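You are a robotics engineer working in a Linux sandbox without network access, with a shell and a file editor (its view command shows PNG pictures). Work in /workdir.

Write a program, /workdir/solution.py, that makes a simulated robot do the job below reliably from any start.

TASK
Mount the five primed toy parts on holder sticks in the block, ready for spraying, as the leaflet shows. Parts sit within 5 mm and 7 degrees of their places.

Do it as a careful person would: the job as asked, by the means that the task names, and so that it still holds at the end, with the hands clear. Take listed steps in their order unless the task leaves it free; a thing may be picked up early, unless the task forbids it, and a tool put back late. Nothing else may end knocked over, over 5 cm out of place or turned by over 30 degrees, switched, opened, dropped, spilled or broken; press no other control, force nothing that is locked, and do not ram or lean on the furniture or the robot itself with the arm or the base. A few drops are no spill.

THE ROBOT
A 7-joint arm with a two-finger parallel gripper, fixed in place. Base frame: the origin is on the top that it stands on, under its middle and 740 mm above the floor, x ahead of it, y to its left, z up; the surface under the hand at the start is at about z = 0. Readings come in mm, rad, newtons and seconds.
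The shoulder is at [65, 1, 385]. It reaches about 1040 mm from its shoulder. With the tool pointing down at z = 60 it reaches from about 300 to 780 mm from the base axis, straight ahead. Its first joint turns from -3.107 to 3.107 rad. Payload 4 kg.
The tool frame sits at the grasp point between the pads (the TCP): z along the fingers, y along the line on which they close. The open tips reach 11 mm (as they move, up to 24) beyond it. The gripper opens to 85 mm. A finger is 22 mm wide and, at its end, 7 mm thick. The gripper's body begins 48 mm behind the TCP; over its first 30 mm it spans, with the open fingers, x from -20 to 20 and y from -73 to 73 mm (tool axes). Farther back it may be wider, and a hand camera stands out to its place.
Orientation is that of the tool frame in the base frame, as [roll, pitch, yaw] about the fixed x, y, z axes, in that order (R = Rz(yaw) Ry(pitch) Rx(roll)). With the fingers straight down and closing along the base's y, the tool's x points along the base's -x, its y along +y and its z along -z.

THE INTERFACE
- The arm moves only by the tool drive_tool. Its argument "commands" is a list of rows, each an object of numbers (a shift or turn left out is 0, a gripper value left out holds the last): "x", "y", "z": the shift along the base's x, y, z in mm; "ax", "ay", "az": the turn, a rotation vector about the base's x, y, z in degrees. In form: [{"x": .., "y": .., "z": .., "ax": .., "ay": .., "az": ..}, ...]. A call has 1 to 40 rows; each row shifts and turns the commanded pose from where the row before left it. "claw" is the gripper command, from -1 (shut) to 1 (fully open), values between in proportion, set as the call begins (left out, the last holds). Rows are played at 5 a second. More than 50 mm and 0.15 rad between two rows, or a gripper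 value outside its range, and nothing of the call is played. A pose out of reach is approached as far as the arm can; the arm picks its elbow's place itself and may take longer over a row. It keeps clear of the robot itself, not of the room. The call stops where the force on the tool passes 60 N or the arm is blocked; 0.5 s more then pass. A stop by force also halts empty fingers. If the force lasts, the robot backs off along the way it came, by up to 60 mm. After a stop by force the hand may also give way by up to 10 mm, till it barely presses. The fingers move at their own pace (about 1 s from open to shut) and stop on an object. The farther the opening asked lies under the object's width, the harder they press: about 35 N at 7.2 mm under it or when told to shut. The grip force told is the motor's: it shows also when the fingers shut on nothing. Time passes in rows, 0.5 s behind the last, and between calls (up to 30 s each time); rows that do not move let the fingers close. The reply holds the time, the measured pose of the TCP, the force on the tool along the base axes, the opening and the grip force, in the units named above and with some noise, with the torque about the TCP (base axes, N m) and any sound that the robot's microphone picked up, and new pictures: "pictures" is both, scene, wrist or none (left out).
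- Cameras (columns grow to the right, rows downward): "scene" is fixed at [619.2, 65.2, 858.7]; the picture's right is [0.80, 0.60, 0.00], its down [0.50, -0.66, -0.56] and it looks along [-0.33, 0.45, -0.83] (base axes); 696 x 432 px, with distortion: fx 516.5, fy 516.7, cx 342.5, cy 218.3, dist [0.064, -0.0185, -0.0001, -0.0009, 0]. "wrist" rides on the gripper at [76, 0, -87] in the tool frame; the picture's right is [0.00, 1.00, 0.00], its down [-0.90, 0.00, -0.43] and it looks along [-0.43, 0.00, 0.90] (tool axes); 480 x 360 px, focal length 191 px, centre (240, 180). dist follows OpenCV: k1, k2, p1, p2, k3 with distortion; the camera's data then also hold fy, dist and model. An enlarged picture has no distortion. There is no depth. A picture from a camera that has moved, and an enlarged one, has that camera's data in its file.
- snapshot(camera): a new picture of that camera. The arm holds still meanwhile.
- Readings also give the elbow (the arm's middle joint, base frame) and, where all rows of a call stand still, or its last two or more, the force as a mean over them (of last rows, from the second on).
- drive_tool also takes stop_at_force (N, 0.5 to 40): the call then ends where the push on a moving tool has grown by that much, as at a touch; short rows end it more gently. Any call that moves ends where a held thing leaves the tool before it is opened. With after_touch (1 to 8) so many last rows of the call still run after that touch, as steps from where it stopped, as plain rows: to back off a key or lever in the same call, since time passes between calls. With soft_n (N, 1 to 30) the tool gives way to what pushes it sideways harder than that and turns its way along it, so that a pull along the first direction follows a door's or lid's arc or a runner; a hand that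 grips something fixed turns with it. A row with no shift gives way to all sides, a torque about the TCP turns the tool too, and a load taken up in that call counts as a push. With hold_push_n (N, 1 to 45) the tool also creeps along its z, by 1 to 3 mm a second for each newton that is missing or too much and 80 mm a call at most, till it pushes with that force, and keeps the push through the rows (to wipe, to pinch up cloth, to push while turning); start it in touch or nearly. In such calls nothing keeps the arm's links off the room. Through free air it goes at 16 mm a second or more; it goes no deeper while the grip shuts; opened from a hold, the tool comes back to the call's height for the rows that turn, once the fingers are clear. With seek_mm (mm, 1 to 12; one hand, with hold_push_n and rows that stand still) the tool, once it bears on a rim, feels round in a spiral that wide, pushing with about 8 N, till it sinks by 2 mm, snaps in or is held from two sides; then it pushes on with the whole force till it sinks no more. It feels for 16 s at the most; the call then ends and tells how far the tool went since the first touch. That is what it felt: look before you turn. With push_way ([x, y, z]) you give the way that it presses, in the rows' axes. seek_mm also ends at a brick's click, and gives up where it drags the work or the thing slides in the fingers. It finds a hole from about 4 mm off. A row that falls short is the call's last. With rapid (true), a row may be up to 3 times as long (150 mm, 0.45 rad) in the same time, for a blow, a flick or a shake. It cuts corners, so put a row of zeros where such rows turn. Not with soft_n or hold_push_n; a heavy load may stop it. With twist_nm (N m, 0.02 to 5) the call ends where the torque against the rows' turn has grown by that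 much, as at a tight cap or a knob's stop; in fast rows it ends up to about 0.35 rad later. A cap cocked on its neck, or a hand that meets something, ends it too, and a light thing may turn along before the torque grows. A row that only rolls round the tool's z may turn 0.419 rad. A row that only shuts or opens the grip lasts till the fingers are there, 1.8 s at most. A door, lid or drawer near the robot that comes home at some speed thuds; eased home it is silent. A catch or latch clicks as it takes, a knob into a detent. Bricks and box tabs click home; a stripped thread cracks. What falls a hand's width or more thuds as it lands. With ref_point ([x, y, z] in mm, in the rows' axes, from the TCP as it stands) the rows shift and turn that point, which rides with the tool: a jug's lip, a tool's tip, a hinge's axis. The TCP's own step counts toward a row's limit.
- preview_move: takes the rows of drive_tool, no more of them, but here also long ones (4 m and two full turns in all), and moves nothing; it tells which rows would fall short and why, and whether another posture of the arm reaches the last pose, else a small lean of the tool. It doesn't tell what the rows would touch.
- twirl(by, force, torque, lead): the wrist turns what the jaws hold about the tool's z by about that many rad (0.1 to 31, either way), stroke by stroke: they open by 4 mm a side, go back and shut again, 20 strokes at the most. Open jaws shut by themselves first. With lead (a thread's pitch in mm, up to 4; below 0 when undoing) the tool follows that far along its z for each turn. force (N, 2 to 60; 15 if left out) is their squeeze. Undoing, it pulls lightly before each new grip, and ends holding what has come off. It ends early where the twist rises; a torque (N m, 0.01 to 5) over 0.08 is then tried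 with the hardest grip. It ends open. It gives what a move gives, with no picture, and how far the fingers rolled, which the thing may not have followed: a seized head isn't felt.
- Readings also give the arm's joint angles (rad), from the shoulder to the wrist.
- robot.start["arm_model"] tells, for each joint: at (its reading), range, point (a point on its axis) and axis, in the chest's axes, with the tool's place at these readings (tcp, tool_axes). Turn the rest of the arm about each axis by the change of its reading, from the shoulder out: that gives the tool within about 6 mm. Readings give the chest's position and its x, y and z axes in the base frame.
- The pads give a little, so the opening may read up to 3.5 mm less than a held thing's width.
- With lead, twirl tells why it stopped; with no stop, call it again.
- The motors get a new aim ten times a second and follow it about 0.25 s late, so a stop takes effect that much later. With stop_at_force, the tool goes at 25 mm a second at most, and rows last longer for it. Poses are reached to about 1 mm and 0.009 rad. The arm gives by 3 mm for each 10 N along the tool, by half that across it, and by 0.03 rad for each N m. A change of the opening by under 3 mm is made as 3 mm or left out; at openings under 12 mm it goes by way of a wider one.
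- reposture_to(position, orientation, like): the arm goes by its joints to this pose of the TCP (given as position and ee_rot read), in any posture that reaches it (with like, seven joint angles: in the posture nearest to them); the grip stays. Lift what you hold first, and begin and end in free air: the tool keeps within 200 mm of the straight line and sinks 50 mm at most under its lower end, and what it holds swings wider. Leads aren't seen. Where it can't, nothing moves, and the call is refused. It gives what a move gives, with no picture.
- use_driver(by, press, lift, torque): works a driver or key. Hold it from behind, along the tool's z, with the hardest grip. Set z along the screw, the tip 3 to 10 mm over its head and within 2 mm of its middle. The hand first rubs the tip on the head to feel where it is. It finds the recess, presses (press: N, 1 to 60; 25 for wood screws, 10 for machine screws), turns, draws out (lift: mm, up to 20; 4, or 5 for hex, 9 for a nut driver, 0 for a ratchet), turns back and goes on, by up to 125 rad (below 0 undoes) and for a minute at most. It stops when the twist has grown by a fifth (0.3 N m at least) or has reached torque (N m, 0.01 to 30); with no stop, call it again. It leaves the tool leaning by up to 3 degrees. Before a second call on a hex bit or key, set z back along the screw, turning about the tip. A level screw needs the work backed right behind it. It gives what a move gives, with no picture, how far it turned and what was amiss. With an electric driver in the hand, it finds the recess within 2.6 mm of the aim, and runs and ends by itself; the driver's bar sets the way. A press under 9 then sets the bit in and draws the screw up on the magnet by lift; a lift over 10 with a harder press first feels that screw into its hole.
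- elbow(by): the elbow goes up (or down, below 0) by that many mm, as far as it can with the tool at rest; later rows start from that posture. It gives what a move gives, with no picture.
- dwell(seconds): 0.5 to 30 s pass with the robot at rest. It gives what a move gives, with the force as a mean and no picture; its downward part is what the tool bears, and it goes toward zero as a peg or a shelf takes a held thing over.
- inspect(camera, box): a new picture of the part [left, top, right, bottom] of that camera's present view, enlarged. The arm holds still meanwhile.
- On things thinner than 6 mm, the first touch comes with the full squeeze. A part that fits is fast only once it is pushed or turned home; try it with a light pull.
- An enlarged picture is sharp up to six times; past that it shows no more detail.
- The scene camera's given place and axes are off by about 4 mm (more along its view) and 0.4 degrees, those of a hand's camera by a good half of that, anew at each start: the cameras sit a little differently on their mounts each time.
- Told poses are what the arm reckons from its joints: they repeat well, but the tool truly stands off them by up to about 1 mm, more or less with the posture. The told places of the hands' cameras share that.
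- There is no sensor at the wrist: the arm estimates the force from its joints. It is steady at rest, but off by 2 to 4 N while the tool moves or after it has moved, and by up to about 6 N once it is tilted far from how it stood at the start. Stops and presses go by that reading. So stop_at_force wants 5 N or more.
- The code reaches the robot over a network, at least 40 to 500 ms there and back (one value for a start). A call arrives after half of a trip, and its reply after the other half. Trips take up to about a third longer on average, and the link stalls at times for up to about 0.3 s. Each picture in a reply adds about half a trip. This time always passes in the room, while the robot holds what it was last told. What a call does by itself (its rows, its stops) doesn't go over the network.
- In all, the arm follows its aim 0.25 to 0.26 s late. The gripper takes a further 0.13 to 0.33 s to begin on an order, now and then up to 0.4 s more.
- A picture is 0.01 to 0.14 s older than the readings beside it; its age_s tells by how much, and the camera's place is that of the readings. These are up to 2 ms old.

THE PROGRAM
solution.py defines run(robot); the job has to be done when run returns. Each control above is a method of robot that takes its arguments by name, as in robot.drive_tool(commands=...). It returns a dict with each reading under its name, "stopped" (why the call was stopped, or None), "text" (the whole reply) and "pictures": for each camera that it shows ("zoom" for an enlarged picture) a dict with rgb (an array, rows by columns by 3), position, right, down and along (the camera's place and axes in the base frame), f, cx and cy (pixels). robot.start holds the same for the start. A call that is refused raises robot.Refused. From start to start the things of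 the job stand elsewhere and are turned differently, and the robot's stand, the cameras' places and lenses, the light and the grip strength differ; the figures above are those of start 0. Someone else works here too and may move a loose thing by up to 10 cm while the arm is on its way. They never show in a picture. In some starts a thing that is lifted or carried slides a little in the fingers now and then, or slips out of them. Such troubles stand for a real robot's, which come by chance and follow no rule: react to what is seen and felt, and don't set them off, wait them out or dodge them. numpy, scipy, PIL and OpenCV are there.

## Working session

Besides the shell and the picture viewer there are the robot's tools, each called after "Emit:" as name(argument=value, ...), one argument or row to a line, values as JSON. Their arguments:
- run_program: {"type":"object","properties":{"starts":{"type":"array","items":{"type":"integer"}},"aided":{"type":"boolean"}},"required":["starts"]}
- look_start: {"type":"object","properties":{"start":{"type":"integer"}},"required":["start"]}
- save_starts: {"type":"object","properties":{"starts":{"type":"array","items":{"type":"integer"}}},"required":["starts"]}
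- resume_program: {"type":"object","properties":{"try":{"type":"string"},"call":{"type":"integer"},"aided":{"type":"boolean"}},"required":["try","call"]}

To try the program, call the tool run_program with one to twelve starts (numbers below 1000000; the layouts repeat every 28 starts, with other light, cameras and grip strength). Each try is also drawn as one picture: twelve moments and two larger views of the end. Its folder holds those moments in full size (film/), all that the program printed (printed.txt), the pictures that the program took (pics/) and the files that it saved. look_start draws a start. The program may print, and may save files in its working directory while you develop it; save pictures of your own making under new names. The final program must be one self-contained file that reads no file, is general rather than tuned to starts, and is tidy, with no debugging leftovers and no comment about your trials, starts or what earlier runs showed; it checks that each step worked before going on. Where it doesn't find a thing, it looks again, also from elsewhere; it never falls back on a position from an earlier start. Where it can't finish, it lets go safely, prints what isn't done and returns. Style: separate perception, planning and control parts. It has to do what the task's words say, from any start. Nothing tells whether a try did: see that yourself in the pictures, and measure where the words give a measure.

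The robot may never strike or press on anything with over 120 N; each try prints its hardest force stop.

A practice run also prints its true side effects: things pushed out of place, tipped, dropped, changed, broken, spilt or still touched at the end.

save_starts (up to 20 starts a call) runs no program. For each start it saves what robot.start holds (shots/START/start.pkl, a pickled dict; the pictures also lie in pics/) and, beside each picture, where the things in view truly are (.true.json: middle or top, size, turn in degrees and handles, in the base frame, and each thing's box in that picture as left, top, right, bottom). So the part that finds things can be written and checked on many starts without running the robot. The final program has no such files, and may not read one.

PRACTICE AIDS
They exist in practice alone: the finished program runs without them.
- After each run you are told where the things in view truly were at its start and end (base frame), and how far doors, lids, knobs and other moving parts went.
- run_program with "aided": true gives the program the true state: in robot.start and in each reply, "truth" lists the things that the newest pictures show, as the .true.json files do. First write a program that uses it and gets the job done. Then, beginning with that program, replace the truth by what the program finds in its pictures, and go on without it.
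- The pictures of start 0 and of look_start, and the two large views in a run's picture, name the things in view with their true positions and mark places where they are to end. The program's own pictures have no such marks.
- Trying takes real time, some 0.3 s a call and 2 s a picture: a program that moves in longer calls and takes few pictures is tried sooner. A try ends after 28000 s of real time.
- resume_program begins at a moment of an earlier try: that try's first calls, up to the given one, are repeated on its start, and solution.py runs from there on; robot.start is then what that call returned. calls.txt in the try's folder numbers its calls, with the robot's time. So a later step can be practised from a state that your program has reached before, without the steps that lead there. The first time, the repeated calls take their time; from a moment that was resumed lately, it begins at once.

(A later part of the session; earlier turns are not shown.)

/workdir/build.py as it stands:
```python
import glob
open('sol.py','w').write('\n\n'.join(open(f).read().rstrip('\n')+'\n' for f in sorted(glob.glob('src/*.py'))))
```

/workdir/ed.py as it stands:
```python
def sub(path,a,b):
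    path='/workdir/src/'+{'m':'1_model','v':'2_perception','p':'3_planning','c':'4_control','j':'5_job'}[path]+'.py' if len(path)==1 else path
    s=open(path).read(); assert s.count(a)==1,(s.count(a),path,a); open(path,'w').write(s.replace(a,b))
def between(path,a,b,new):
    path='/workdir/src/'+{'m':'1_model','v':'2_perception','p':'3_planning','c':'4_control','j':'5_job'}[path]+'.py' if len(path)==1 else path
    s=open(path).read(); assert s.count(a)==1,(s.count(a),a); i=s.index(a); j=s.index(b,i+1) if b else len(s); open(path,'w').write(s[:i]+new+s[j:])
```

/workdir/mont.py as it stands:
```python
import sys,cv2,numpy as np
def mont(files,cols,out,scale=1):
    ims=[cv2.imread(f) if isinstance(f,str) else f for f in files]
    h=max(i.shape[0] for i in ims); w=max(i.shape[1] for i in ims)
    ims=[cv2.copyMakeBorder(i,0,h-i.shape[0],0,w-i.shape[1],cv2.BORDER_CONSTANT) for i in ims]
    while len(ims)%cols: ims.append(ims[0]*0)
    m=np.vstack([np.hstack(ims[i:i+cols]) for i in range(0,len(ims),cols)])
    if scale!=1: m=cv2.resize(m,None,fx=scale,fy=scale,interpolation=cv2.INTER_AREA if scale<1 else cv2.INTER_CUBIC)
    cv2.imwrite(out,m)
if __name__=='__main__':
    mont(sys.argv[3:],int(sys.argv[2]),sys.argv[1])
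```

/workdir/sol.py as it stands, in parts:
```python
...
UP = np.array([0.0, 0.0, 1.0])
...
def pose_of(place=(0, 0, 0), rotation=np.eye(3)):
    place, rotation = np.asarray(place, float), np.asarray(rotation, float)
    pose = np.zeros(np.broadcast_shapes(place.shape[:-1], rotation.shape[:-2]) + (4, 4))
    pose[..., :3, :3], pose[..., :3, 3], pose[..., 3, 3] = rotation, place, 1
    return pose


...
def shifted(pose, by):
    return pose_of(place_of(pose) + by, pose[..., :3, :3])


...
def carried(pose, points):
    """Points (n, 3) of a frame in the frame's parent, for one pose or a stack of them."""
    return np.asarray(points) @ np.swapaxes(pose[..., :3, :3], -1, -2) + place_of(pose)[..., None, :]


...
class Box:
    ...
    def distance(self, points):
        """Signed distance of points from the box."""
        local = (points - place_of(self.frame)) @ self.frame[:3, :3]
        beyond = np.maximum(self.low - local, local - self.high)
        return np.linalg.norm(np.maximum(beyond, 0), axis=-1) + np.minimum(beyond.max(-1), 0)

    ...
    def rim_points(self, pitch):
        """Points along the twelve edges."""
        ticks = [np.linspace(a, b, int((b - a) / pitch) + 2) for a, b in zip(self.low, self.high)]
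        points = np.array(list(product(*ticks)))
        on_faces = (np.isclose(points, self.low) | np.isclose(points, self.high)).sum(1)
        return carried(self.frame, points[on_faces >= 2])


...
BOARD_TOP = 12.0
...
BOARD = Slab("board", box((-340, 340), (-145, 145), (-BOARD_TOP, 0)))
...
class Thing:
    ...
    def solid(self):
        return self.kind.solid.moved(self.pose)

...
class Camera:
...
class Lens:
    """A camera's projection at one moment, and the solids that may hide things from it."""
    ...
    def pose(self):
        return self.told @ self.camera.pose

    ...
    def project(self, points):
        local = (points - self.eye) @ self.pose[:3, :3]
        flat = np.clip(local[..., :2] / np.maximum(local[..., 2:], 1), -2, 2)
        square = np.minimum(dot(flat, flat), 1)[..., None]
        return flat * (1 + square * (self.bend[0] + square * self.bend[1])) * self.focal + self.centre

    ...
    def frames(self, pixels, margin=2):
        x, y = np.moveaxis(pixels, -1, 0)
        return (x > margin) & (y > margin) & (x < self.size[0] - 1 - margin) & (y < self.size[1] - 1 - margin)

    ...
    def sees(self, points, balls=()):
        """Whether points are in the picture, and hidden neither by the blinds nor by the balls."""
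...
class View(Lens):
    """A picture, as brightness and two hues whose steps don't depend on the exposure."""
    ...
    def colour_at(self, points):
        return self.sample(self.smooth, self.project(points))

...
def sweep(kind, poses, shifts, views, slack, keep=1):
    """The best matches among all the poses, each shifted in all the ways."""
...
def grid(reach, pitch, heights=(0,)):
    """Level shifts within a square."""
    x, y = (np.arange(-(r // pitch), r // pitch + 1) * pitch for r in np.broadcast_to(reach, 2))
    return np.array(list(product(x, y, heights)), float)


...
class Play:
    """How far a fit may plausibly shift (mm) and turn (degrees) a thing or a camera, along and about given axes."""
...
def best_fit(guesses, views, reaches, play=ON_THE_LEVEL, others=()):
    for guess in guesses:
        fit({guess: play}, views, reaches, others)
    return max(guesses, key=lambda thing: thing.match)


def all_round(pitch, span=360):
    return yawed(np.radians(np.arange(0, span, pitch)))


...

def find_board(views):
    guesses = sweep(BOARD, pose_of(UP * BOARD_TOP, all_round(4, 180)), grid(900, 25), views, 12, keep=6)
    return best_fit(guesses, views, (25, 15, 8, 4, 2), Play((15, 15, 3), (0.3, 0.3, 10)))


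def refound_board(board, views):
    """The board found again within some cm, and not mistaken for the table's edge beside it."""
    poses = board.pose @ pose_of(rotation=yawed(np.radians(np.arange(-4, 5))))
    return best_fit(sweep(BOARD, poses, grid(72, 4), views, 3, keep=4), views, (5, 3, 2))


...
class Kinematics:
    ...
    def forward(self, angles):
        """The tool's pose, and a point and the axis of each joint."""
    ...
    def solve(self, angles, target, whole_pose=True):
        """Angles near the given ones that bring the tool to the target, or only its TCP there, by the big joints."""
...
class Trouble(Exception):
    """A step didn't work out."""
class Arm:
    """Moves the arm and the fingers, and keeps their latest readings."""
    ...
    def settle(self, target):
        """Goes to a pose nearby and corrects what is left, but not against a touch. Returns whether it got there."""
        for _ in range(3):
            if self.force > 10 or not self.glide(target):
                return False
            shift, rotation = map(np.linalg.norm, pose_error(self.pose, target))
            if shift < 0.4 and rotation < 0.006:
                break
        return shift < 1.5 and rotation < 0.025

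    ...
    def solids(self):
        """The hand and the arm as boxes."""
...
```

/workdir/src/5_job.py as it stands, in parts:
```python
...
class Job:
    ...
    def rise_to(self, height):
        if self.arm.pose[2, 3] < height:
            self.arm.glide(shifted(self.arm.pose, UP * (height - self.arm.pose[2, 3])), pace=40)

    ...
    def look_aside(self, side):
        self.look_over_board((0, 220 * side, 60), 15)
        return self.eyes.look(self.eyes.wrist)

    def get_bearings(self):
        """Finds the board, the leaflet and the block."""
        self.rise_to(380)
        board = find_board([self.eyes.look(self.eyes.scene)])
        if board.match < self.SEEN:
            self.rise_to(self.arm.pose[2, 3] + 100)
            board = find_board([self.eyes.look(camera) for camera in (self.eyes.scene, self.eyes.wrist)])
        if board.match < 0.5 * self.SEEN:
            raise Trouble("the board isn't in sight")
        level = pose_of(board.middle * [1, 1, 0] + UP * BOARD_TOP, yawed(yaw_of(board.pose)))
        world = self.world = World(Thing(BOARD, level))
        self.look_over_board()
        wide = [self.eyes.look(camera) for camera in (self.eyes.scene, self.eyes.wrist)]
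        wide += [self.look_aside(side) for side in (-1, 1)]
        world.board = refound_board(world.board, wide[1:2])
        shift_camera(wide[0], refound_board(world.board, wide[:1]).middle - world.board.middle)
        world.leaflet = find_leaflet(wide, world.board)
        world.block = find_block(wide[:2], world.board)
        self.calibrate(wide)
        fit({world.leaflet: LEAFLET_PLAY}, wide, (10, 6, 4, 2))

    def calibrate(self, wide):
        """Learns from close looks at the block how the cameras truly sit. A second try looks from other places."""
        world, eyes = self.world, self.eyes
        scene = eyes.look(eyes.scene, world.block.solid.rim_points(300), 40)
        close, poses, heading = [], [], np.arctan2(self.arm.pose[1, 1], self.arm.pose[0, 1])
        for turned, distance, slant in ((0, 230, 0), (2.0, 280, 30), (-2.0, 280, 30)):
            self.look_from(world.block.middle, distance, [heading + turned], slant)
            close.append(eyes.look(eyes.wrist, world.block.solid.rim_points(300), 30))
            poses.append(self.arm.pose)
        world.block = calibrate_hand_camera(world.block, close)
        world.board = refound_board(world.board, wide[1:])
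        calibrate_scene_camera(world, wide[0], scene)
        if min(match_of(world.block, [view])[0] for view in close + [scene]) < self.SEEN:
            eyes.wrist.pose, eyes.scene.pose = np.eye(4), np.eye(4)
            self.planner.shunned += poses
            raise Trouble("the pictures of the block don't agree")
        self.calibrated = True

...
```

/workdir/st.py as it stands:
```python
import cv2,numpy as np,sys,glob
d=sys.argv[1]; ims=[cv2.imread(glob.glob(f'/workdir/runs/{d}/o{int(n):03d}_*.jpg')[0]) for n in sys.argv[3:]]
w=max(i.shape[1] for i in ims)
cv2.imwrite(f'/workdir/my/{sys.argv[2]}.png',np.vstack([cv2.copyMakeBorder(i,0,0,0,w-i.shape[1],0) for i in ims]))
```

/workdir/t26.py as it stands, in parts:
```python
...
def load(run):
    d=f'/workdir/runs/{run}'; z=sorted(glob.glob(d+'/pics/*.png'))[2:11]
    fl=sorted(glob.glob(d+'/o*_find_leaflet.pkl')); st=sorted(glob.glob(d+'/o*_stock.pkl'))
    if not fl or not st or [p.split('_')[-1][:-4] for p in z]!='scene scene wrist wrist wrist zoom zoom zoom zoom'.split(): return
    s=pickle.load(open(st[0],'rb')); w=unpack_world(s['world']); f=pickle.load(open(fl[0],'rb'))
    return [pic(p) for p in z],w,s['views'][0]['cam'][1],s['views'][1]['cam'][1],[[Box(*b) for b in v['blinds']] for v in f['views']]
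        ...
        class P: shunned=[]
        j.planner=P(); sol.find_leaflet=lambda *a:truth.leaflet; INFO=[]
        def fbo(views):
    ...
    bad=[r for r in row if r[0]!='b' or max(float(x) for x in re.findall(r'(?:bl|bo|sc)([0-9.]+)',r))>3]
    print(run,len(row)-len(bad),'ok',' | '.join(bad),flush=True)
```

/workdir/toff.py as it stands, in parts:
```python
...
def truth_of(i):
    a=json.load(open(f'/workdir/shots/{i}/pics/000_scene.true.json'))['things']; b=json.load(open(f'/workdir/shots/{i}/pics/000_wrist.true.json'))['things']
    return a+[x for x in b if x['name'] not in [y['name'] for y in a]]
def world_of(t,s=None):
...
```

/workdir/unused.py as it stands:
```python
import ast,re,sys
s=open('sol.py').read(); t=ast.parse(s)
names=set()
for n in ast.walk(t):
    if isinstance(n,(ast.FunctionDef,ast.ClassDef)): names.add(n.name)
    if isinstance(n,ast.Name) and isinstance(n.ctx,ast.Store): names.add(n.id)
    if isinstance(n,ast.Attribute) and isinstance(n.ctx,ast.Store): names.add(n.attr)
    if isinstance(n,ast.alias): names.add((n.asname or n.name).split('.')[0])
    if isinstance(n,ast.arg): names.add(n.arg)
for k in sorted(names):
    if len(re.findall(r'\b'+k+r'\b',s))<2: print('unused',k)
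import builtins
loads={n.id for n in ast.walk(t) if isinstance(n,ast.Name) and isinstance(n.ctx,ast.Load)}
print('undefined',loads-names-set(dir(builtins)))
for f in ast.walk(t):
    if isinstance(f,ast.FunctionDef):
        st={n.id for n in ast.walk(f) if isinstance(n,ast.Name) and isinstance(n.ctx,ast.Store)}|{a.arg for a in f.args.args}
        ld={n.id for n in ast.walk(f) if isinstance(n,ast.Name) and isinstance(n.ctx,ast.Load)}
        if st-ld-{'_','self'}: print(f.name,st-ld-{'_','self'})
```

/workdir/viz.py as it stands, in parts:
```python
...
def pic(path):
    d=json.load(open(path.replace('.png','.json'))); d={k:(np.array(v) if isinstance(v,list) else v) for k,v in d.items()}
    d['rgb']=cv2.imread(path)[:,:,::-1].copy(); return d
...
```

```bash
cd /workdir && head -14 runs/035_start105/log.txt | cut -c1-330; head -12 runs/035_start105/calls.txt; python3 - <<'EOF'
import pickle,numpy as np
s=pickle.load(open('/workdir/shots/21/start.pkl','rb')); print(s['position'],s['joint angles'],s['ee_rot'])
EOF
head -8 runs/032_start21/log.txt | cut -c1-250; sed -n 195,290p runs/035_start105/log.txt | cut -c1-220
```

```text
    0 survey
    0 get_bearings
   18     find_board board@[-601.6 -246.9   12. ]t0.0m0.80s0.5  o001_find_board
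   27    #6 reposture_to t22 [-251.7, -581.1, 381.0] open 85.2 F [-0.2, 1.4, 0.9] the arm was blocked (hand on something outside); the commanded pose is stopped: the arm was blocked (hand on something outside); the commanded pose is now the measured one
   27 PRINT Trouble: a move fell short (the arm was blocked (hand on something outside); the commanded pose is now the measured one)
   27 survey
   27 get_bearings
   41     find_board board@[303.1 363.7   8.2]t0.2m0.79s1.0  o002_find_board
   49   travel cost 0.7 tilt 12 [ 1.22  0.23 -0.04  1.77  0.25  1.08 -1.36]
   51   travel cost 0.1 tilt 27 [ 1.12  0.28  0.    1.69  0.51  1.02 -1.35]
   53   travel cost 0.2 tilt 2 [ 1.29  0.15 -0.09  1.64 -0.03  1.36 -1.37]
   66     find_leaflet leafl@[-65.1 343.1   1.2]t0.7m0.76s1.6  o003_find_leaflet
   67     find_block block@[252.5 303.1  52. ]t0.0m0.40s2.0  o004_find_block
   74   travel cost 0.4 tilt 12 [ 1.37  0.43  0.03  2.27  0.5   0.43 -1.79]
1 1.2 s drive_tool
2 1.4 s snapshot
3 12.7 s reposture_to
4 16.2 s reposture_to
5 19.6 s reposture_to
6 22.1 s reposture_to
7 22.4 s snapshot
8 33.5 s reposture_to
9 38.0 s reposture_to
10 40.0 s reposture_to
11 40.2 s snapshot
12 40.5 s snapshot
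[514.2, 178.0, 335.6] [-0.042, 0.576, -0.688, 1.44, 0.372, 1.257, 2.461] [3.14, 0.0, 3.142]
    0 survey
    0 get_bearings
   12     find_board board@[289.1 373.   10.9]t0.1m0.85s0.9  o001_find_board
   16   travel cost 0.3 tilt 12 [ 0.79  0.53 -0.05  1.32 -0.13  1.45  2.33]
   17     joint board@[291.8 369.4  12. ]t0.0m0.85s0.9 d[0. 0. 0.]0.0 | scene d[-0.8 -0.3 -1.6]0.2 o002_joint
   18   travel cost 0.1 tilt 2 [ 0.74  0.58 -0.01  1.    0.04  1.52  2.4 ]
   19   travel cost 0.2 tilt 27 [ 0.89  0.43 -0.    1.46 -0.36  1.57  2.31]
   40     find_leaflet leafl@[-70.2 343.1  -0.3]t0.6m0.77s1.3  o003_find_leaflet
  600     follow head@[239.  651.2  31.2]t1.0m0.56s2.0 moved [ 2.3 -0.3  3. ] 1.0deg per view [[0.35, 1.0], [0.77, 1.0]] o086_follow
  601     identify_part head@[238.2 649.9  28.2]t0.0m0.49s2.0  o087_identify_part
  606    #365 drive_tool t596 [236.8, 650.5, 39.3] open 44.9 F [1.9, -1.4, 0.1]  
  614     find_held head@[256.8 630.2  94.4]t0.8m0.51s1.3 moved [-1.1  0.9 -0.7] 0.7deg per view [[0.71, 0.81], [0.16, 0.46]] o088_find_held
  614   DOUBT
  614 examine_held
  619    #371 REFUSED reposture_to it found no way there; nothing moved
  621    #373 REFUSED reposture_to it found no way there; nothing moved
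  621    #374 REFUSED reposture_to it found no way there; nothing moved
  624   travel cost 3.6 tilt 110 [ 1.53  1.3   0.09  1.96  1.61  1.84 -0.12]
  629     find_held head@[400.7 370.6 296.8]t121.2m0.45s1.7 moved [-0.8  0.3  0.6] 1.6deg per view [[0.1, 0.8], [0.78, 0.85]] o089_find_held
  629   DOUBT
  629 mount 1 
  638   travel cost 0.8 tilt 10 [ 1.18  0.43  0.    2.06  0.28  0.64 -1.65]
  641     find_held head@[251.5 324.5 200.5]t0.4m0.49s1.4 moved [0.3 0.6 0.3] 0.3deg per view [[0.51, 0.81], [0.46, 0.61]] o090_find_held
  642     joint head@[251.5 324.5 200. ]t0.2m0.58s1.5 d[ 0.2 -0.1 -0.5]0.5 | block@[249.3 302.   51.5]t0.2m0.63s0.6 d[ 0.1  0.2 -0.1]0.0 | scene d[-0.3  0.6  0.2]0.0 | long @[251.9 323.6 102. ]t0.2m0.50s1.3 d[-0.3 -0.6  
  646     find_held head@[251.3 323.8 171.1]t0.0m0.58s1.4 moved [-0.4  0.2  0.4] 0.2deg per view [[0.57, 0.84], [0.6, 0.57]] o092_find_held
  646     joint head@[251.4 323.9 170.8]t0.2m0.64s1.4 d[ 0.1 -0.  -0.4]0.2 | block@[249.2 302.   51.5]t0.2m0.66s0.6 d[-0.1  0.  -0. ]0.0 | scene d[-0.2  0.5  0.1]0.0 | long @[251.5 323.5 101.9]t0.2m0.61s0.9 d[-0.7 -0.1 -
  652   push True foot-seat [-0.5  0.   0.4] F [0.7, -0.1, 2.0]
  656     find_held head@[251.8 323.9 146.7]t0.3m0.69s1.4 moved [0.1 0.1 0.4] 0.4deg per view [[0.65, 0.83], [0.77, 0.55]] o094_find_held
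  661    #394 drive_tool t641 [250.5, 324.0, 156.1] open 58.0 F [1.1, 0.0, 2.2]  
  664     follow head@[255.  326.  146.8]t1.1m0.75s2.0 moved [2.7 2.2 1.4] 1.1deg per view [[0.75, 1.0], [0.74, 1.0]] o095_follow
  664 PRINT A head sits askew.
  664   book head 1 False [2.7 2.2 1.4] 1.1
  666 fetch head@[255.  326.  146.8]t1.1m0.75s2.0 open 58.0 due True held [-3.  0. 24.] [ 0.18 -0.02 -0.98]
  667    #398 drive_tool t646 [250.4, 323.9, 217.5] open 58.0 F [1.0, 0.2, 0.5]  
  667   travel cost 0.4 tilt 10 [ 1.19  0.45  0.01  2.04  0.28  0.66 -1.75]
  669     follow head@[254.9 325.8 146.5]t1.6m0.68s1.9 moved [-0.1 -0.2 -0.3] 0.6deg per view [[0.74, 1.0], [0.63, 0.92]] o096_follow
  675    #409 drive_tool t657 [253.5, 326.4, 154.6] open 44.9 F [1.1, -0.5, -0.2]  
  681     find_held head@[255.3 326.3 214.2]t1.9m0.50s1.3 moved [-0.3 -0.4  0.9] 0.5deg per view [[0.46, 0.76], [0.56, 0.53]] o097_find_held
  682 mount 1 
  683   travel cost 0.2 tilt 11 [ 1.19  0.42 -0.01  2.11  0.34  0.58 -1.64]
  687     find_held head@[250.7 324.4 199.7]t0.4m0.54s1.4 moved [-0.3  0.1 -0.6] 0.3deg per view [[0.5, 0.74], [0.6, 0.61]] o098_find_held
  687     joint head@[250.5 324.4 198.8]t0.9m0.62s1.4 d[-0.  -0.1 -0.9]0.5 | block@[249.2 302.1  51.4]t0.2m0.64s0.6 d[-0.   0.1 -0.1]0.0 | scene d[-0.1  0.6  0.2]0.0 | long @[251.5 323.6 101.9]t0.4m0.52s1.3 d[-0.3 -0.1  
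  691     find_held head@[251.8 323.4 171.7]t0.6m0.63s1.3 moved [0.2 0.1 1. ] 0.5deg per view [[0.6, 0.75], [0.67, 0.55]] o100_find_held
  691     joint head@[251.7 323.5 171. ]t0.1m0.69s1.3 d[ 0.1  0.1 -0.8]0.6 | block@[249.1 302.3  51.4]t0.2m0.66s0.6 d[-0.1  0.1  0. ]0.0 | scene d[0.  0.6 0.1]0.0 | long @[251.6 323.7 101.9]t0.3m0.58s0.9 d[ 0.2  0.1 -0. 
  698   push True foot-seat [-0.   0.3  0.2] F [2.0, 0.6, 3.1]
  701     find_held head@[252.  324.3 146.4]t0.2m0.67s1.3 moved [-0.1 -0.   0.5] 0.3deg per view [[0.64, 0.75], [0.72, 0.53]] o102_find_held
  707    #429 drive_tool t679 [250.8, 323.8, 154.1] open 58.0 F [1.4, 0.7, 0.5]  
  709     follow head@[253.2 326.6 146.5]t1.3m0.75s2.0 moved [1.  2.6 1.1] 1.3deg per view [[0.76, 1.0], [0.74, 1.0]] o103_follow
  709   book head 1 True [1.  2.6 1.1] 1.3
  709 fetch head@[335.4 681.7  28.2]t0.0m0.59s3.7 open 58.0 due True held [-5.  0. 28.] [ 0.34  0.   -0.94]
  710    #433 drive_tool t683 [240.9, 323.4, 213.3] open 58.0 F [1.4, 0.9, -0.2]  
  712   travel cost 0.5 tilt 20 [ 1.29  1.16  0.    0.96  0.34  0.79 -0.98]
  714     follow head@[336.9 681.5  30.3]t0.4m0.46s1.9 moved [ 1.6 -0.2  2.1] 0.4deg per view [[0.2, 1.0], [0.76, 0.88]] o104_follow
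  715     identify_part head@[338.4 681.2  32.2]t6.7m0.41s1.9  o105_identify_part
  716 fetch head@[338.4 681.2  32.2]t6.7m0.41s1.9 open 58.0 due True held [-7. -1. 23.] [ 0.43  0.06 -0.9 ]
  717    #440 drive_tool t693 [330.7, 680.1, 94.9] open 58.0 F [1.5, -1.1, 1.8]  
  718   travel cost 0.4 tilt 20 [ 1.31  1.22  0.01  0.84  0.35  0.93 -1.21]
  720     follow head@[338.4 681.2  32.2]t6.6m0.44s2.0 moved [-0.   0.  -0.1] 0.1deg per view [[0.2, 1.0], [0.7, 0.98]] o106_follow
  720     identify_part head@[335.4 681.6  28.2]t0.0m0.47s2.0  o107_identify_part
  721 fetch head@[335.4 681.6  28.2]t0.0m0.47s2.0 open 58.0 due True held [-5.  0. 28.] [ 0.34  0.   -0.94]
  722    #446 drive_tool t698 [334.3, 680.6, 94.5] open 58.0 F [0.4, 0.2, 2.4]  
  722   travel cost 0.2 tilt 20 [ 1.32  1.22  0.02  0.83  0.34  0.94 -1.24]
  724     follow head@[337.6 681.3  31.2]t0.4m0.50s2.0 moved [ 2.1 -0.3  3. ] 0.4deg per view [[0.22, 1.0], [0.79, 1.0]] o108_follow
  725     identify_part head@[335.5 681.6  28.2]t0.0m0.45s2.0  o109_identify_part
  729    #456 drive_tool t709 [331.3, 681.1, 40.0] open 44.9 F [1.3, -1.5, 1.5]  
  735     find_held head@[315.8 621.3  94.5]t0.5m0.57s1.6 moved [-0.3 -0.5 -0.8] 0.2deg per view [[0.72, 0.86], [0.39, 0.75]] o110_find_held
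  735 mount 0 
  740   travel cost 0.4 tilt 20 [ 1.48  0.53  0.02  1.93  0.33  0.92 -2.47]
  743     find_held head@[182.6 333.3 202.3]t0.6m0.58s1.4 moved [ 1.1 -0.4  1.8] 0.8deg per view [[0.51, 0.81], [0.67, 0.63]] o111_find_held
  743     joint head@[182.7 333.3 201.7]t0.2m0.63s1.5 d[ 0.2 -0.  -0.6]0.5 | block@[248.3 302.1  51.1]t0.3m0.76s0.3 d[-0.8 -0.2 -0.3]0.0 | scene d[-0.   0.5  0.2]0.0 | long @[182.9 333.6 102.3]t0.2m0.67s0.8 d[ 0.1  0.  -
  747     find_held head@[182.6 333.9 172. ]t0.4m0.56s1.5 moved [-0.2  0.1  1.1] 0.2deg per view [[0.53, 0.82], [0.6, 0.63]] o113_find_held
  747     joint head@[182.6 334.1 171.2]t0.3m0.64s1.5 d[-0.   0.2 -0.8]0.1 | block@[248.6 302.5  51.1]t0.3m0.69s0.3 d[0.3 0.3 0. ]0.1 | scene d[0.2 0.6 0.1]0.0 | long @[183.  333.9 102.3]t0.2m0.71s0.6 d[ 0.1  0.3 -0. ]0.
  754   push True foot-seat [-0.2  0.4  1. ] F [1.2, 0.8, 1.9]
  757     find_held head@[182. 334. 147.]t0.1m0.58s1.5 moved [-0.  -0.3  0.3] 0.3deg per view [[0.54, 0.84], [0.64, 0.63]] o115_find_held
  763    #476 drive_tool t736 [178.3, 337.4, 156.8] open 68.0 F [1.6, 0.4, 2.0]  
  765     follow head@[182.7 335.8 147. ]t0.9m0.61s1.8 moved [0.4 1.9 1.9] 0.9deg per view [[0.58, 1.0], [0.65, 0.84]] o116_follow
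  765   book head 0 True [0.4 1.9 1.9] 0.9
  765 survey
  765    #480 drive_tool t739 [170.5, 344.0, 186.3] open 68.0 F [1.6, -0.1, 0.2]  
  767   travel cost 0.3 tilt 12 [ 1.25  0.24 -0.04  1.76  0.24  1.09 -1.39]
  770   board [0.1 0.1 0. ] 0.74 o117_stock.pkl
  771     follow body@[280.5 274.  109.9]t0.6m0.67s1.8 moved [ 0.5 -1.1  1.8] 0.6deg per view [[0.66, 1.0], [0.57, 1.0]] o118_follow
  771   book body 1 True [ 0.5 -1.1  1.8] 0.6
  771     follow body@[211.7 284.6 110. ]t0.7m0.65s1.8 moved [ 1.1 -0.2  1.7] 0.7deg per view [[0.62, 1.0], [0.55, 1.0]] o119_follow
  771   book body 0 True [ 1.1 -0.2  1.7] 0.7
  771     follow head@[321.  312.7 146.8]t0.6m0.71s2.0 moved [ 0.3 -1.2  1.9] 0.6deg per view [[0.7, 1.0], [0.72, 1.0]] o120_follow
  771   book head 2 True [ 0.3 -1.2  1.9] 0.6
  771     follow head@[253.8 326.6 147. ]t1.0m0.68s2.0 moved [2.4 3.  2. ] 1.0deg per view [[0.64, 1.0], [0.72, 1.0]] o121_follow
  771 PRINT A head sits askew.
  771   book head 1 False [2.4 3.  2. ] 1.0
  771     follow head@[183.  335.7 147.1]t0.4m0.53s2.0 moved [1.  2.4 1.9] 0.4deg per view [[0.44, 1.0], [0.61, 1.0]] o122_follow
  771   book head 0 True [1.  2.4 1.9] 0.4
  772   stock ['head@[253.8 326.6 147. ]t1.0m0.68s2.0'] [('long ', 2), ('long ', 1), ('long ', 0), ('short', 1), ('short', 0), ('body', 1), ('body', 0), ('head', 2), ('head', 0)] o123_found
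  773 fetch head@[253.8 326.6 147. ]t1.0m0.68s2.0 open 58.0 due True held [-0.  0. 24.] [ 0.01 -0.01 -1.  ]
  774    #490 drive_tool t749 [236.1, 368.9, 360.6] open 58.0 F [0.9, 0.7, -1.3]  
  775   travel cost 0.3 tilt 0 [ 1.03  0.45  0.    2.01 -0.    0.68 -1.18]
  777     follow head@[254.  326.7 146.8]t1.5m0.66s2.0 moved [ 0.2  0.1 -0.2] 0.5deg per view [[0.7, 1.0], [0.62, 1.0]] o124_follow
  783    #501 drive_tool t762 [253.9, 326.9, 154.9] open 44.9 F [2.4, 0.6, 0.7]  
  789     find_held head@[253.7 326.4 212.7]t1.5m0.61s1.2 moved [-0.5  0.4 -1.1] 0.2deg per view [[0.66, 0.77], [0.53, 0.41]] o125_find_held
  789 mount 1 
  791   travel cost 0.3 tilt 1 [ 1.05  0.43  0.01  2.05  0.01  0.64 -1.2 ]
  794     find_held head@[250.  324.5 200.5]t0.0m0.62s1.2 moved [0.3 0.  0.7] 0.1deg per view [[0.62, 0.75], [0.63, 0.44]] o126_find_held
  794     joint head@[250.1 324.5 200.3]t0.4m0.69s1.2 d[ 0.2 -0.  -0.3]0.5 | block@[248.9 302.   51.1]t0.3m0.68s0.6 d[0.6 0.2 0. ]0.1 | scene d[-0.2  0.6  0.1]0.0 | long @[251.2 323.3 101.2]t0.1m0.53s1.6 d[-0.2 -0.5  0.2
  798     find_held head@[251.4 323.4 169.6]t0.4m0.63s1.2 moved [-0.1 -0.1 -0.3] 0.4deg per view [[0.64, 0.78], [0.62, 0.43]] o128_find_held
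```

View /workdir/runs/035_start105/film.png

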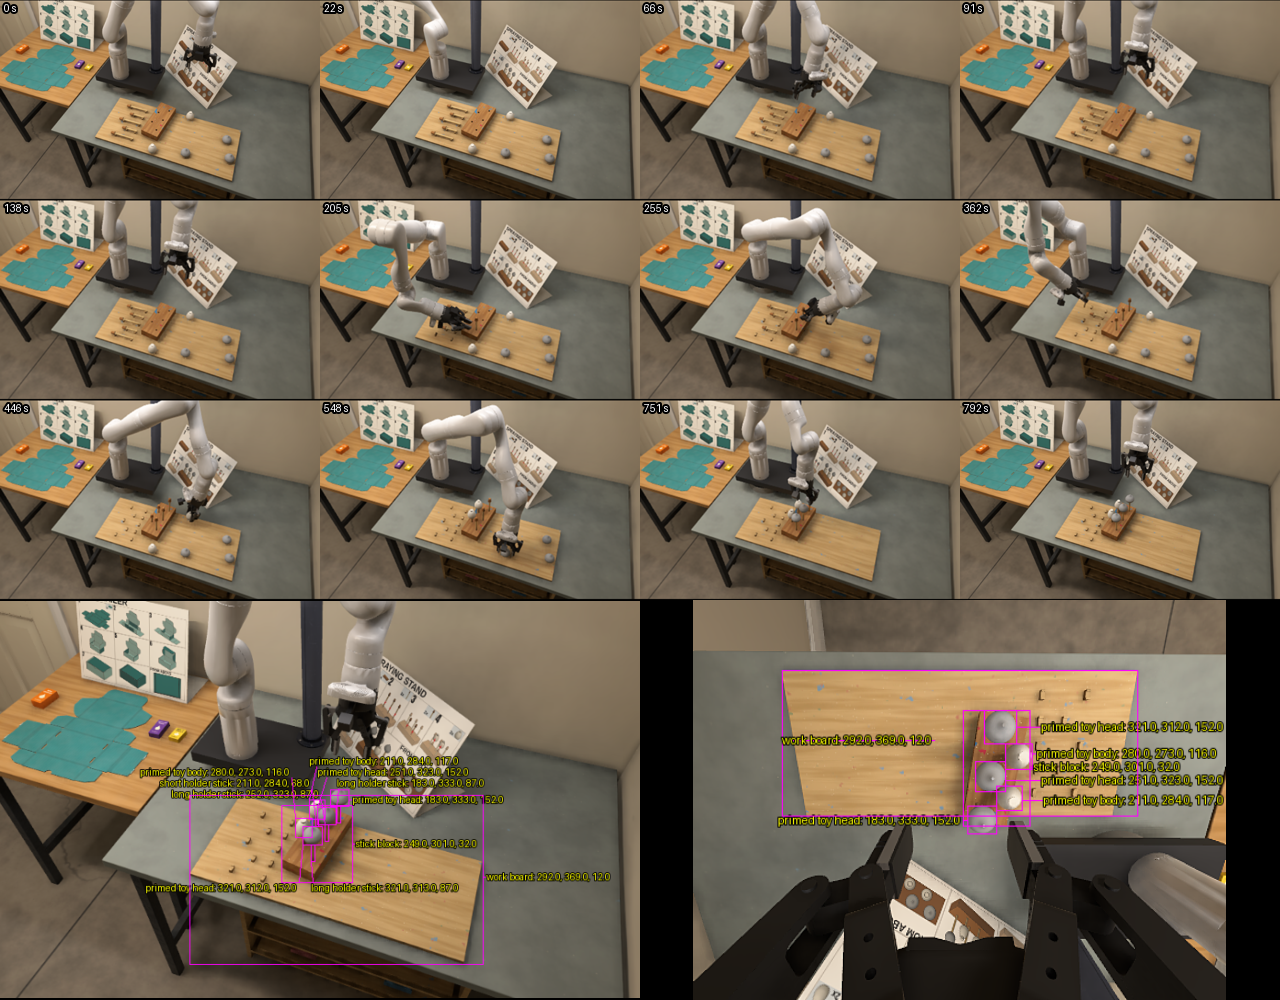

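```bash
cd /workdir && python3 st.py 035_start105 b105 1 2; python3 - <<'EOF'
import json,pickle,numpy as np,toff
for i in range(28):
    s=pickle.load(open(f'/workdir/shots/{i}/start.pkl','rb')); w=toff.world_of(toff.truth_of(i),None); p=s['pictures']['scene']
    l=toff.Lens(p,toff.Camera('scene')); b=w.board.middle
    print(i,b.round(0),'r %.0f'%np.linalg.norm(b[:2]),'px',l.project(b).round(0),'dist %.0f'%np.linalg.norm(b-l.eye),'tcp-board %.0f'%np.linalg.norm((b-s['position'])[:2]),'framed %.2f'%l.frames(l.project(w.board.solid.rim_points(20))).mean())
EOF
```

```text
0 [291. 462.  12.] r 546 px [329. 241.] dist 991 tcp-board 342 framed 0.96
1 [438. 409.  12.] r 599 px [322. 251.] dist 1320 tcp-board 134 framed 1.00
2 [445. 467.  12.] r 645 px [339. 251.] dist 1022 tcp-board 355 framed 1.00
3 [551.   2.  12.] r 551 px [294. 226.] dist 1012 tcp-board 242 framed 0.95
4 [387. 385.  12.] r 546 px [312. 253.] dist 949 tcp-board 118 framed 0.96
5 [383. 478.  12.] r 613 px [307. 242.] dist 989 tcp-board 262 framed 0.96
6 [493.  56.  12.] r 496 px [375. 226.] dist 1067 tcp-board 48 framed 1.00
7 [429. 319.  12.] r 535 px [295. 251.] dist 982 tcp-board 163 framed 0.95
8 [577.   6.  12.] r 577 px [293. 262.] dist 966 tcp-board 202 framed 0.95
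9 [326. 382.  12.] r 502 px [292. 268.] dist 956 tcp-board 129 framed 0.95
10 [437. 370.  12.] r 572 px [315. 242.] dist 1327 tcp-board 118 framed 1.00
11 [442. 385.  12.] r 586 px [339. 230.] dist 1026 tcp-board 210 framed 1.00
12 [493. -86.  12.] r 501 px [296. 257.] dist 980 tcp-board 94 framed 0.95
13 [344. 438.  12.] r 556 px [330. 247.] dist 939 tcp-board 152 framed 0.94
14 [399. 465.  12.] r 612 px [362. 286.] dist 957 tcp-board 364 framed 0.88
15 [288. 370.  12.] r 469 px [256. 255.] dist 1037 tcp-board 183 framed 1.00
16 [385. 433.  12.] r 579 px [307. 257.] dist 970 tcp-board 173 framed 0.96
17 [400. 404.  12.] r 569 px [295. 248.] dist 985 tcp-board 107 framed 0.95
18 [444. 313.  12.] r 543 px [348. 247.] dist 993 tcp-board 39 framed 0.94
19 [504.  84.  12.] r 511 px [289. 242.] dist 1364 tcp-board 177 framed 1.00
20 [294. 467.  12.] r 552 px [304. 249.] dist 1019 tcp-board 95 framed 0.97
21 [297. 369.  12.] r 473 px [371. 291.] dist 1009 tcp-board 289 framed 0.94
22 [400. 392.  12.] r 560 px [340. 232.] dist 993 tcp-board 228 framed 1.00
23 [613.  51.  12.] r 615 px [356. 261.] dist 995 tcp-board 171 framed 0.96
24 [391. 512.  12.] r 644 px [338. 261.] dist 928 tcp-board 189 framed 0.88
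25 [390. 504.  12.] r 637 px [349. 257.] dist 951 tcp-board 140 framed 0.95
26 [343. 287.  12.] r 447 px [334. 216.] dist 1027 tcp-board 115 framed 1.00
27 [605.  49.  12.] r 607 px [326. 260.] dist 940 tcp-board 233 framed 0.94
```

View /workdir/my/b105.png

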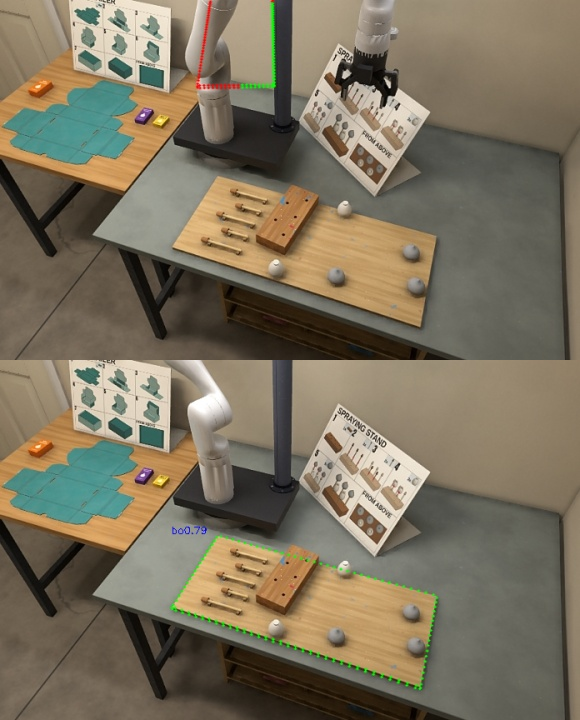

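```bash
cd /workdir && cat > t28.py <<'EOF'
import sys,glob,os,toff
from viz import *
def colour(b,v):
    inner=carried(b.pose,grid((320,130),20)); ring=carried(b.pose,grid((380,180),20)); ring=ring[b.solid.distance(ring)>15]-UP*12
    return np.median(v.colour_at(inner[v.sees(inner)]),0)-np.median(v.colour_at(ring[v.sees(ring)]),0)
runs=[r for r in sorted(os.listdir('/workdir/runs')) if r[:3]>='025'][int(sys.argv[1])::2]
for run in runs:
    d=f'/workdir/runs/{run}'; n=int(run.split('start')[1])%28; p=sorted(glob.glob(d+'/pics/*_scene.png'))
    if len(p)<2 or not os.path.exists(d+'/pics/002_scene.png'): continue
    s=pickle.load(open(f'/workdir/shots/{n}/start.pkl','rb')); w=toff.world_of(toff.truth_of(n),None)
    class R: start=s
    arm=Arm(R); arm.angles=arm.kinematics.solve(arm.angles,shifted(arm.pose,UP*max(380-arm.pose[2,3],0))); arm.pose=arm.kinematics.forward(arm.angles)[0]
    v=View(pic(p[1]),Camera('scene'),arm.solids()); b=find_board([v])
    print(run,'err %.0f'%np.linalg.norm(b.middle-w.board.middle),'m%.2f s%.2f'%(b.match,b.shown),colour(b,v),flush=True)
EOF
cat > e19.py <<'EOF'
from ed import *
between('v','def find_board(','def refound_board(','''def find_board(views):
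    """The board is sought where it is in front of the arm and within its reach."""
    places = grid(900, 25)
    places = places[(places[:, 0] > 100) & (abs(np.linalg.norm(places, axis=1) - 560) < 280)]
    guesses = sweep(BOARD, pose_of(UP * BOARD_TOP, all_round(4, 180)), places, views, 12, keep=10)
    best_fit(guesses, views, (25, 15, 8, 4, 2), Play((15, 15, 3), (0.3, 0.3, 10)))
    return max(guesses, key=lambda guess: guess.evidence)


''')
sub('c','return shift < 1.5 and rotation < 0.025','return shift < 2.5 and rotation < 0.025')
EOF
python3 e19.py; python3 build.py; export OMP_NUM_THREADS=1; time (timeout 550 python3 t28.py 0 > a0.txt 2>&1 & timeout 550 python3 t28.py 1 > a1.txt 2>&1; wait); cat a0.txt a1.txt
```

```text
025_start28 err 13 m0.75 s1.00 [0.1  0.3  0.38]
025_start54 err 12 m0.76 s1.00 [0.06 0.3  0.37]
025_start64 err 9 m0.77 s0.90 [0.18 0.28 0.37]
026_start13 err 4 m0.75 s0.90 [0.13 0.3  0.38]
027_start2 err 7 m0.83 s1.00 [0.13 0.29 0.37]
028_start4 err 16 m0.74 s0.96 [0.09 0.3  0.38]
030_start9 err 6 m0.65 s0.90 [0.13 0.3  0.38]
031_start14 err 9 m0.80 s0.82 [0.08 0.3  0.38]
031_start18 err 5 m0.69 s0.91 [0.09 0.29 0.37]
032_start21 err 9 m0.85 s0.93 [0.14 0.29 0.36]
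032_start23 err 7 m0.64 s0.92 [0.14 0.3  0.38]
033_start25 err 9 m0.69 s0.92 [0.12 0.3  0.38]
033_start57 err 2 m0.87 s1.00 [0.06 0.29 0.36]
034_start52 err 13 m0.68 s0.79 [0.07 0.28 0.35]
034_start56 err 2 m0.74 s0.84 [0.06 0.29 0.37]
035_start102 err 12 m0.58 s0.92 [0.05 0.29 0.37]
035_start104 err 8 m0.63 s0.91 [0.11 0.29 0.38]
035_start52 err 13 m0.68 s0.79 [0.04 0.28 0.35]
025_start29 err 13 m0.80 s0.89 [0.1  0.3  0.38]
025_start62 err 5 m0.78 s0.94 [0.12 0.3  0.38]
025_start68 err 12 m0.64 s0.94 [0.14 0.29 0.38]
026_start20 err 8 m0.68 s0.95 [0.14 0.3  0.38]
027_start7 err 6 m0.65 s0.93 [0.12 0.3  0.38]
028_start5 err 10 m0.82 s0.95 [0.11 0.3  0.38]
030_start10 err 10 m0.77 s0.91 [0.06 0.29 0.38]
031_start11 err 4 m0.76 s1.00 [0.11 0.28 0.35]
031_start17 err 10 m0.75 s0.92 [0.11 0.3  0.38]
032_start19 err 10 m0.70 s1.00 [0.1  0.3  0.38]
032_start22 err 9 m0.85 s1.00 [0.08 0.29 0.36]
033_start24 err 2 m0.71 s0.75 [0.12 0.29 0.36]
033_start56 err 2 m0.74 s0.84 [0.06 0.29 0.37]
034_start31 err 6 m0.66 s0.96 [0.1  0.29 0.37]
034_start54 err 12 m0.76 s1.00 [0.06 0.3  0.37]
035_start101 err 13 m0.78 s0.86 [0.1  0.29 0.38]
035_start103 err 4 m0.70 s0.93 [0.16 0.29 0.37]
035_start105 err 9 m0.78 s0.96 [0.19 0.28 0.36]
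real	0m30.712s
user	0m55.996s
sys	0m2.750s
```

```bash
cd /workdir && cat > e20.py <<'EOF'
from ed import *
sub('j','''        if board.match < self.SEEN:
            self.rise_to(self.arm.pose[2, 3] + 100)
''','''        if board.evidence < 0.25:
            self.rise_to(self.arm.pose[2, 3] + 100)
''')
sub('j','''        if board.match < 0.5 * self.SEEN:
''','''        if board.evidence < 0.1:
''')
sub('j','''        wide += [self.look_aside(side) for side in (-1, 1)]
        world.board = refound_board(world.board, wide[1:2])
''','''        world.board = refound_board(world.board, wide[1:])
        if world.board.match < self.SEEN:
            raise Trouble("the hand camera doesn't find the board")
        wide += [self.look_aside(side) for side in (-1, 1)]
''')
EOF
python3 e20.py; python3 build.py; python3 unused.py; awk 'length>120' src/*.py; grep -n "def get_bearings" -A45 src/5_job.py; sed -i "s/        j.planner=P();/        j.planner=P(); MS=[]; RB=sol.__dict__.setdefault('RB',sol.refound_board); sol.refound_board=lambda b,v:(lambda r:(MS.append(round(r.match,2)),r)[1])(RB(b,v));/; s/    print(run,len(row)-len(bad),'ok',/    print(run,len(row)-len(bad),'ok',MS,/" t26.py; export OMP_NUM_THREADS=1; (timeout 500 python3 t26.py 0 1 > a0.txt 2>&1 & timeout 500 python3 t26.py 1 1 > a1.txt 2>&1; wait); cat a0.txt a1.txt
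```

```text
undefined {'trouble'}
156:    def get_bearings(self):
157-        """Finds the board, the leaflet and the block."""
158-        self.rise_to(380)
159-        board = find_board([self.eyes.look(self.eyes.scene)])
160-        if board.evidence < 0.25:
161-            self.rise_to(self.arm.pose[2, 3] + 100)
162-            board = find_board([self.eyes.look(camera) for camera in (self.eyes.scene, self.eyes.wrist)])
163-        if board.evidence < 0.1:
164-            raise Trouble("the board isn't in sight")
165-        level = pose_of(board.middle * [1, 1, 0] + UP * BOARD_TOP, yawed(yaw_of(board.pose)))
166-        world = self.world = World(Thing(BOARD, level))
167-        self.look_over_board()
168-        wide = [self.eyes.look(camera) for camera in (self.eyes.scene, self.eyes.wrist)]
169-        world.board = refound_board(world.board, wide[1:])
170-        if world.board.match < self.SEEN:
171-            raise Trouble("the hand camera doesn't find the board")
172-        wide += [self.look_aside(side) for side in (-1, 1)]
173-        shift_camera(wide[0], refound_board(world.board, wide[:1]).middle - world.board.middle)
174-        world.leaflet = find_leaflet(wide, world.board)
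175-        world.block = find_block(wide[:2], world.board)
176-        self.calibrate(wide)
177-        fit({world.leaflet: LEAFLET_PLAY}, wide, (10, 6, 4, 2))
178-
179-    def calibrate(self, wide):
180-        """Learns from close looks at the block how the cameras truly sit. A second try looks from other places."""
181-        world, eyes = self.world, self.eyes
182-        scene = eyes.look(eyes.scene, world.block.solid.rim_points(300), 40)
183-        close, poses, heading = [], [], np.arctan2(self.arm.pose[1, 1], self.arm.pose[0, 1])
184-        for turned, distance, slant in ((0, 230, 0), (2.0, 280, 30), (-2.0, 280, 30)):
185-            self.look_from(world.block.middle, distance, [heading + turned], slant)
186-            close.append(eyes.look(eyes.wrist, world.block.solid.rim_points(300), 30))
187-            poses.append(self.arm.pose)
188-        world.block = calibrate_hand_camera(world.block, close)
189-        world.board = refound_board(world.board, wide[1:])
190-        calibrate_scene_camera(world, wide[0], scene)
191-        if min(match_of(world.block, [view])[0] for view in close + [scene]) < self.SEEN:
192-            eyes.wrist.pose, eyes.scene.pose = np.eye(4), np.eye(4)
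193-            self.planner.shunned += poses
194-            raise Trouble("the pictures of the block don't agree")
195-        self.calibrated = True
196-
197-    def survey(self):
198-        """Finds all things anew, and looks from further places while any is missing. Suspect finds come last."""
199-        if not self.calibrated:
200-            self.get_bearings()
201-        if not self.held:
025_start28 1 ok [np.float64(0.71), np.float64(0.58), np.float64(0.83)] 
025_start54 1 ok [np.float64(0.59), np.float64(0.57), np.float64(0.87)] 
025_start64 1 ok [np.float64(0.68), np.float64(0.62), np.float64(0.69)] 
026_start13 1 ok [np.float64(0.65), np.float64(0.5), np.float64(0.75)] 
027_start2 1 ok [np.float64(0.8), np.float64(0.74), np.float64(0.75)] 
028_start4 1 ok [np.float64(0.47), np.float64(0.51), np.float64(0.85)] 
029_start4 skipped
030_start9 1 ok [np.float64(0.47), np.float64(0.44), np.float64(0.68)] 
031_start14 1 ok [np.float64(0.84), np.float64(0.45), np.float64(0.74)] 
031_start18 1 ok [np.float64(0.5), np.float64(0.4), np.float64(0.7)] 
032_start21 1 ok [np.float64(0.63), np.float64(0.79), np.float64(0.79)] 
032_start23 1 ok [np.float64(0.89), np.float64(0.51), np.float64(0.82)] 
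033_start25 1 ok [np.float64(0.69), np.float64(0.65), np.float64(0.78)] 
033_start57 1 ok [np.float64(0.48), np.float64(0.83), np.float64(0.8)] 
034_start52 1 ok [np.float64(0.5), np.float64(0.53), np.float64(0.75)] 
034_start56 1 ok [np.float64(0.44), np.float64(0.52), np.float64(0.68)] 
035_start102 1 ok [np.float64(0.6), np.float64(0.54), np.float64(0.75)] 
035_start104 1 ok [np.float64(0.76), np.float64(0.52), np.float64(0.82)] 
035_start52 1 ok [np.float64(0.78), np.float64(0.67), np.float64(0.75)] 
025_start29 1 ok [np.float64(0.88), np.float64(0.83), np.float64(0.88)] 
025_start62 1 ok [np.float64(0.82), np.float64(0.71), np.float64(0.76)] 
025_start68 1 ok [np.float64(0.75), np.float64(0.36), np.float64(0.71)] 
026_start20 1 ok [np.float64(0.72), np.float64(0.66), np.float64(0.73)] 
027_start7 1 ok [np.float64(0.83), np.float64(0.61), np.float64(0.78)] 
028_start5 1 ok [np.float64(0.51), np.float64(0.65), np.float64(0.79)] 
030_start10 1 ok [np.float64(0.83), np.float64(0.76), np.float64(0.77)] 
031_start11 1 ok [np.float64(0.73), np.float64(0.64), np.float64(0.88)] 
031_start17 1 ok [np.float64(0.52), np.float64(0.52), np.float64(0.67)] 
032_start19 1 ok [np.float64(0.61), np.float64(0.59), np.float64(0.75)] 
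032_start22 1 ok [np.float64(0.43), np.float64(0.82), np.float64(0.68)] 
033_start24 1 ok [np.float64(0.78), np.float64(0.51), np.float64(0.77)] 
033_start56 1 ok [np.float64(0.73), np.float64(0.64), np.float64(0.63)] 
034_start31 1 ok [np.float64(0.43), np.float64(0.63), np.float64(0.71)] 
034_start54 1 ok [np.float64(0.91), np.float64(0.47), np.float64(0.89)] 
035_start101 1 ok [np.float64(0.6), np.float64(0.51), np.float64(0.56)] 
035_start103 1 ok [np.float64(0.62), np.float64(0.51), np.float64(0.79)] 
035_start105 skipped
```

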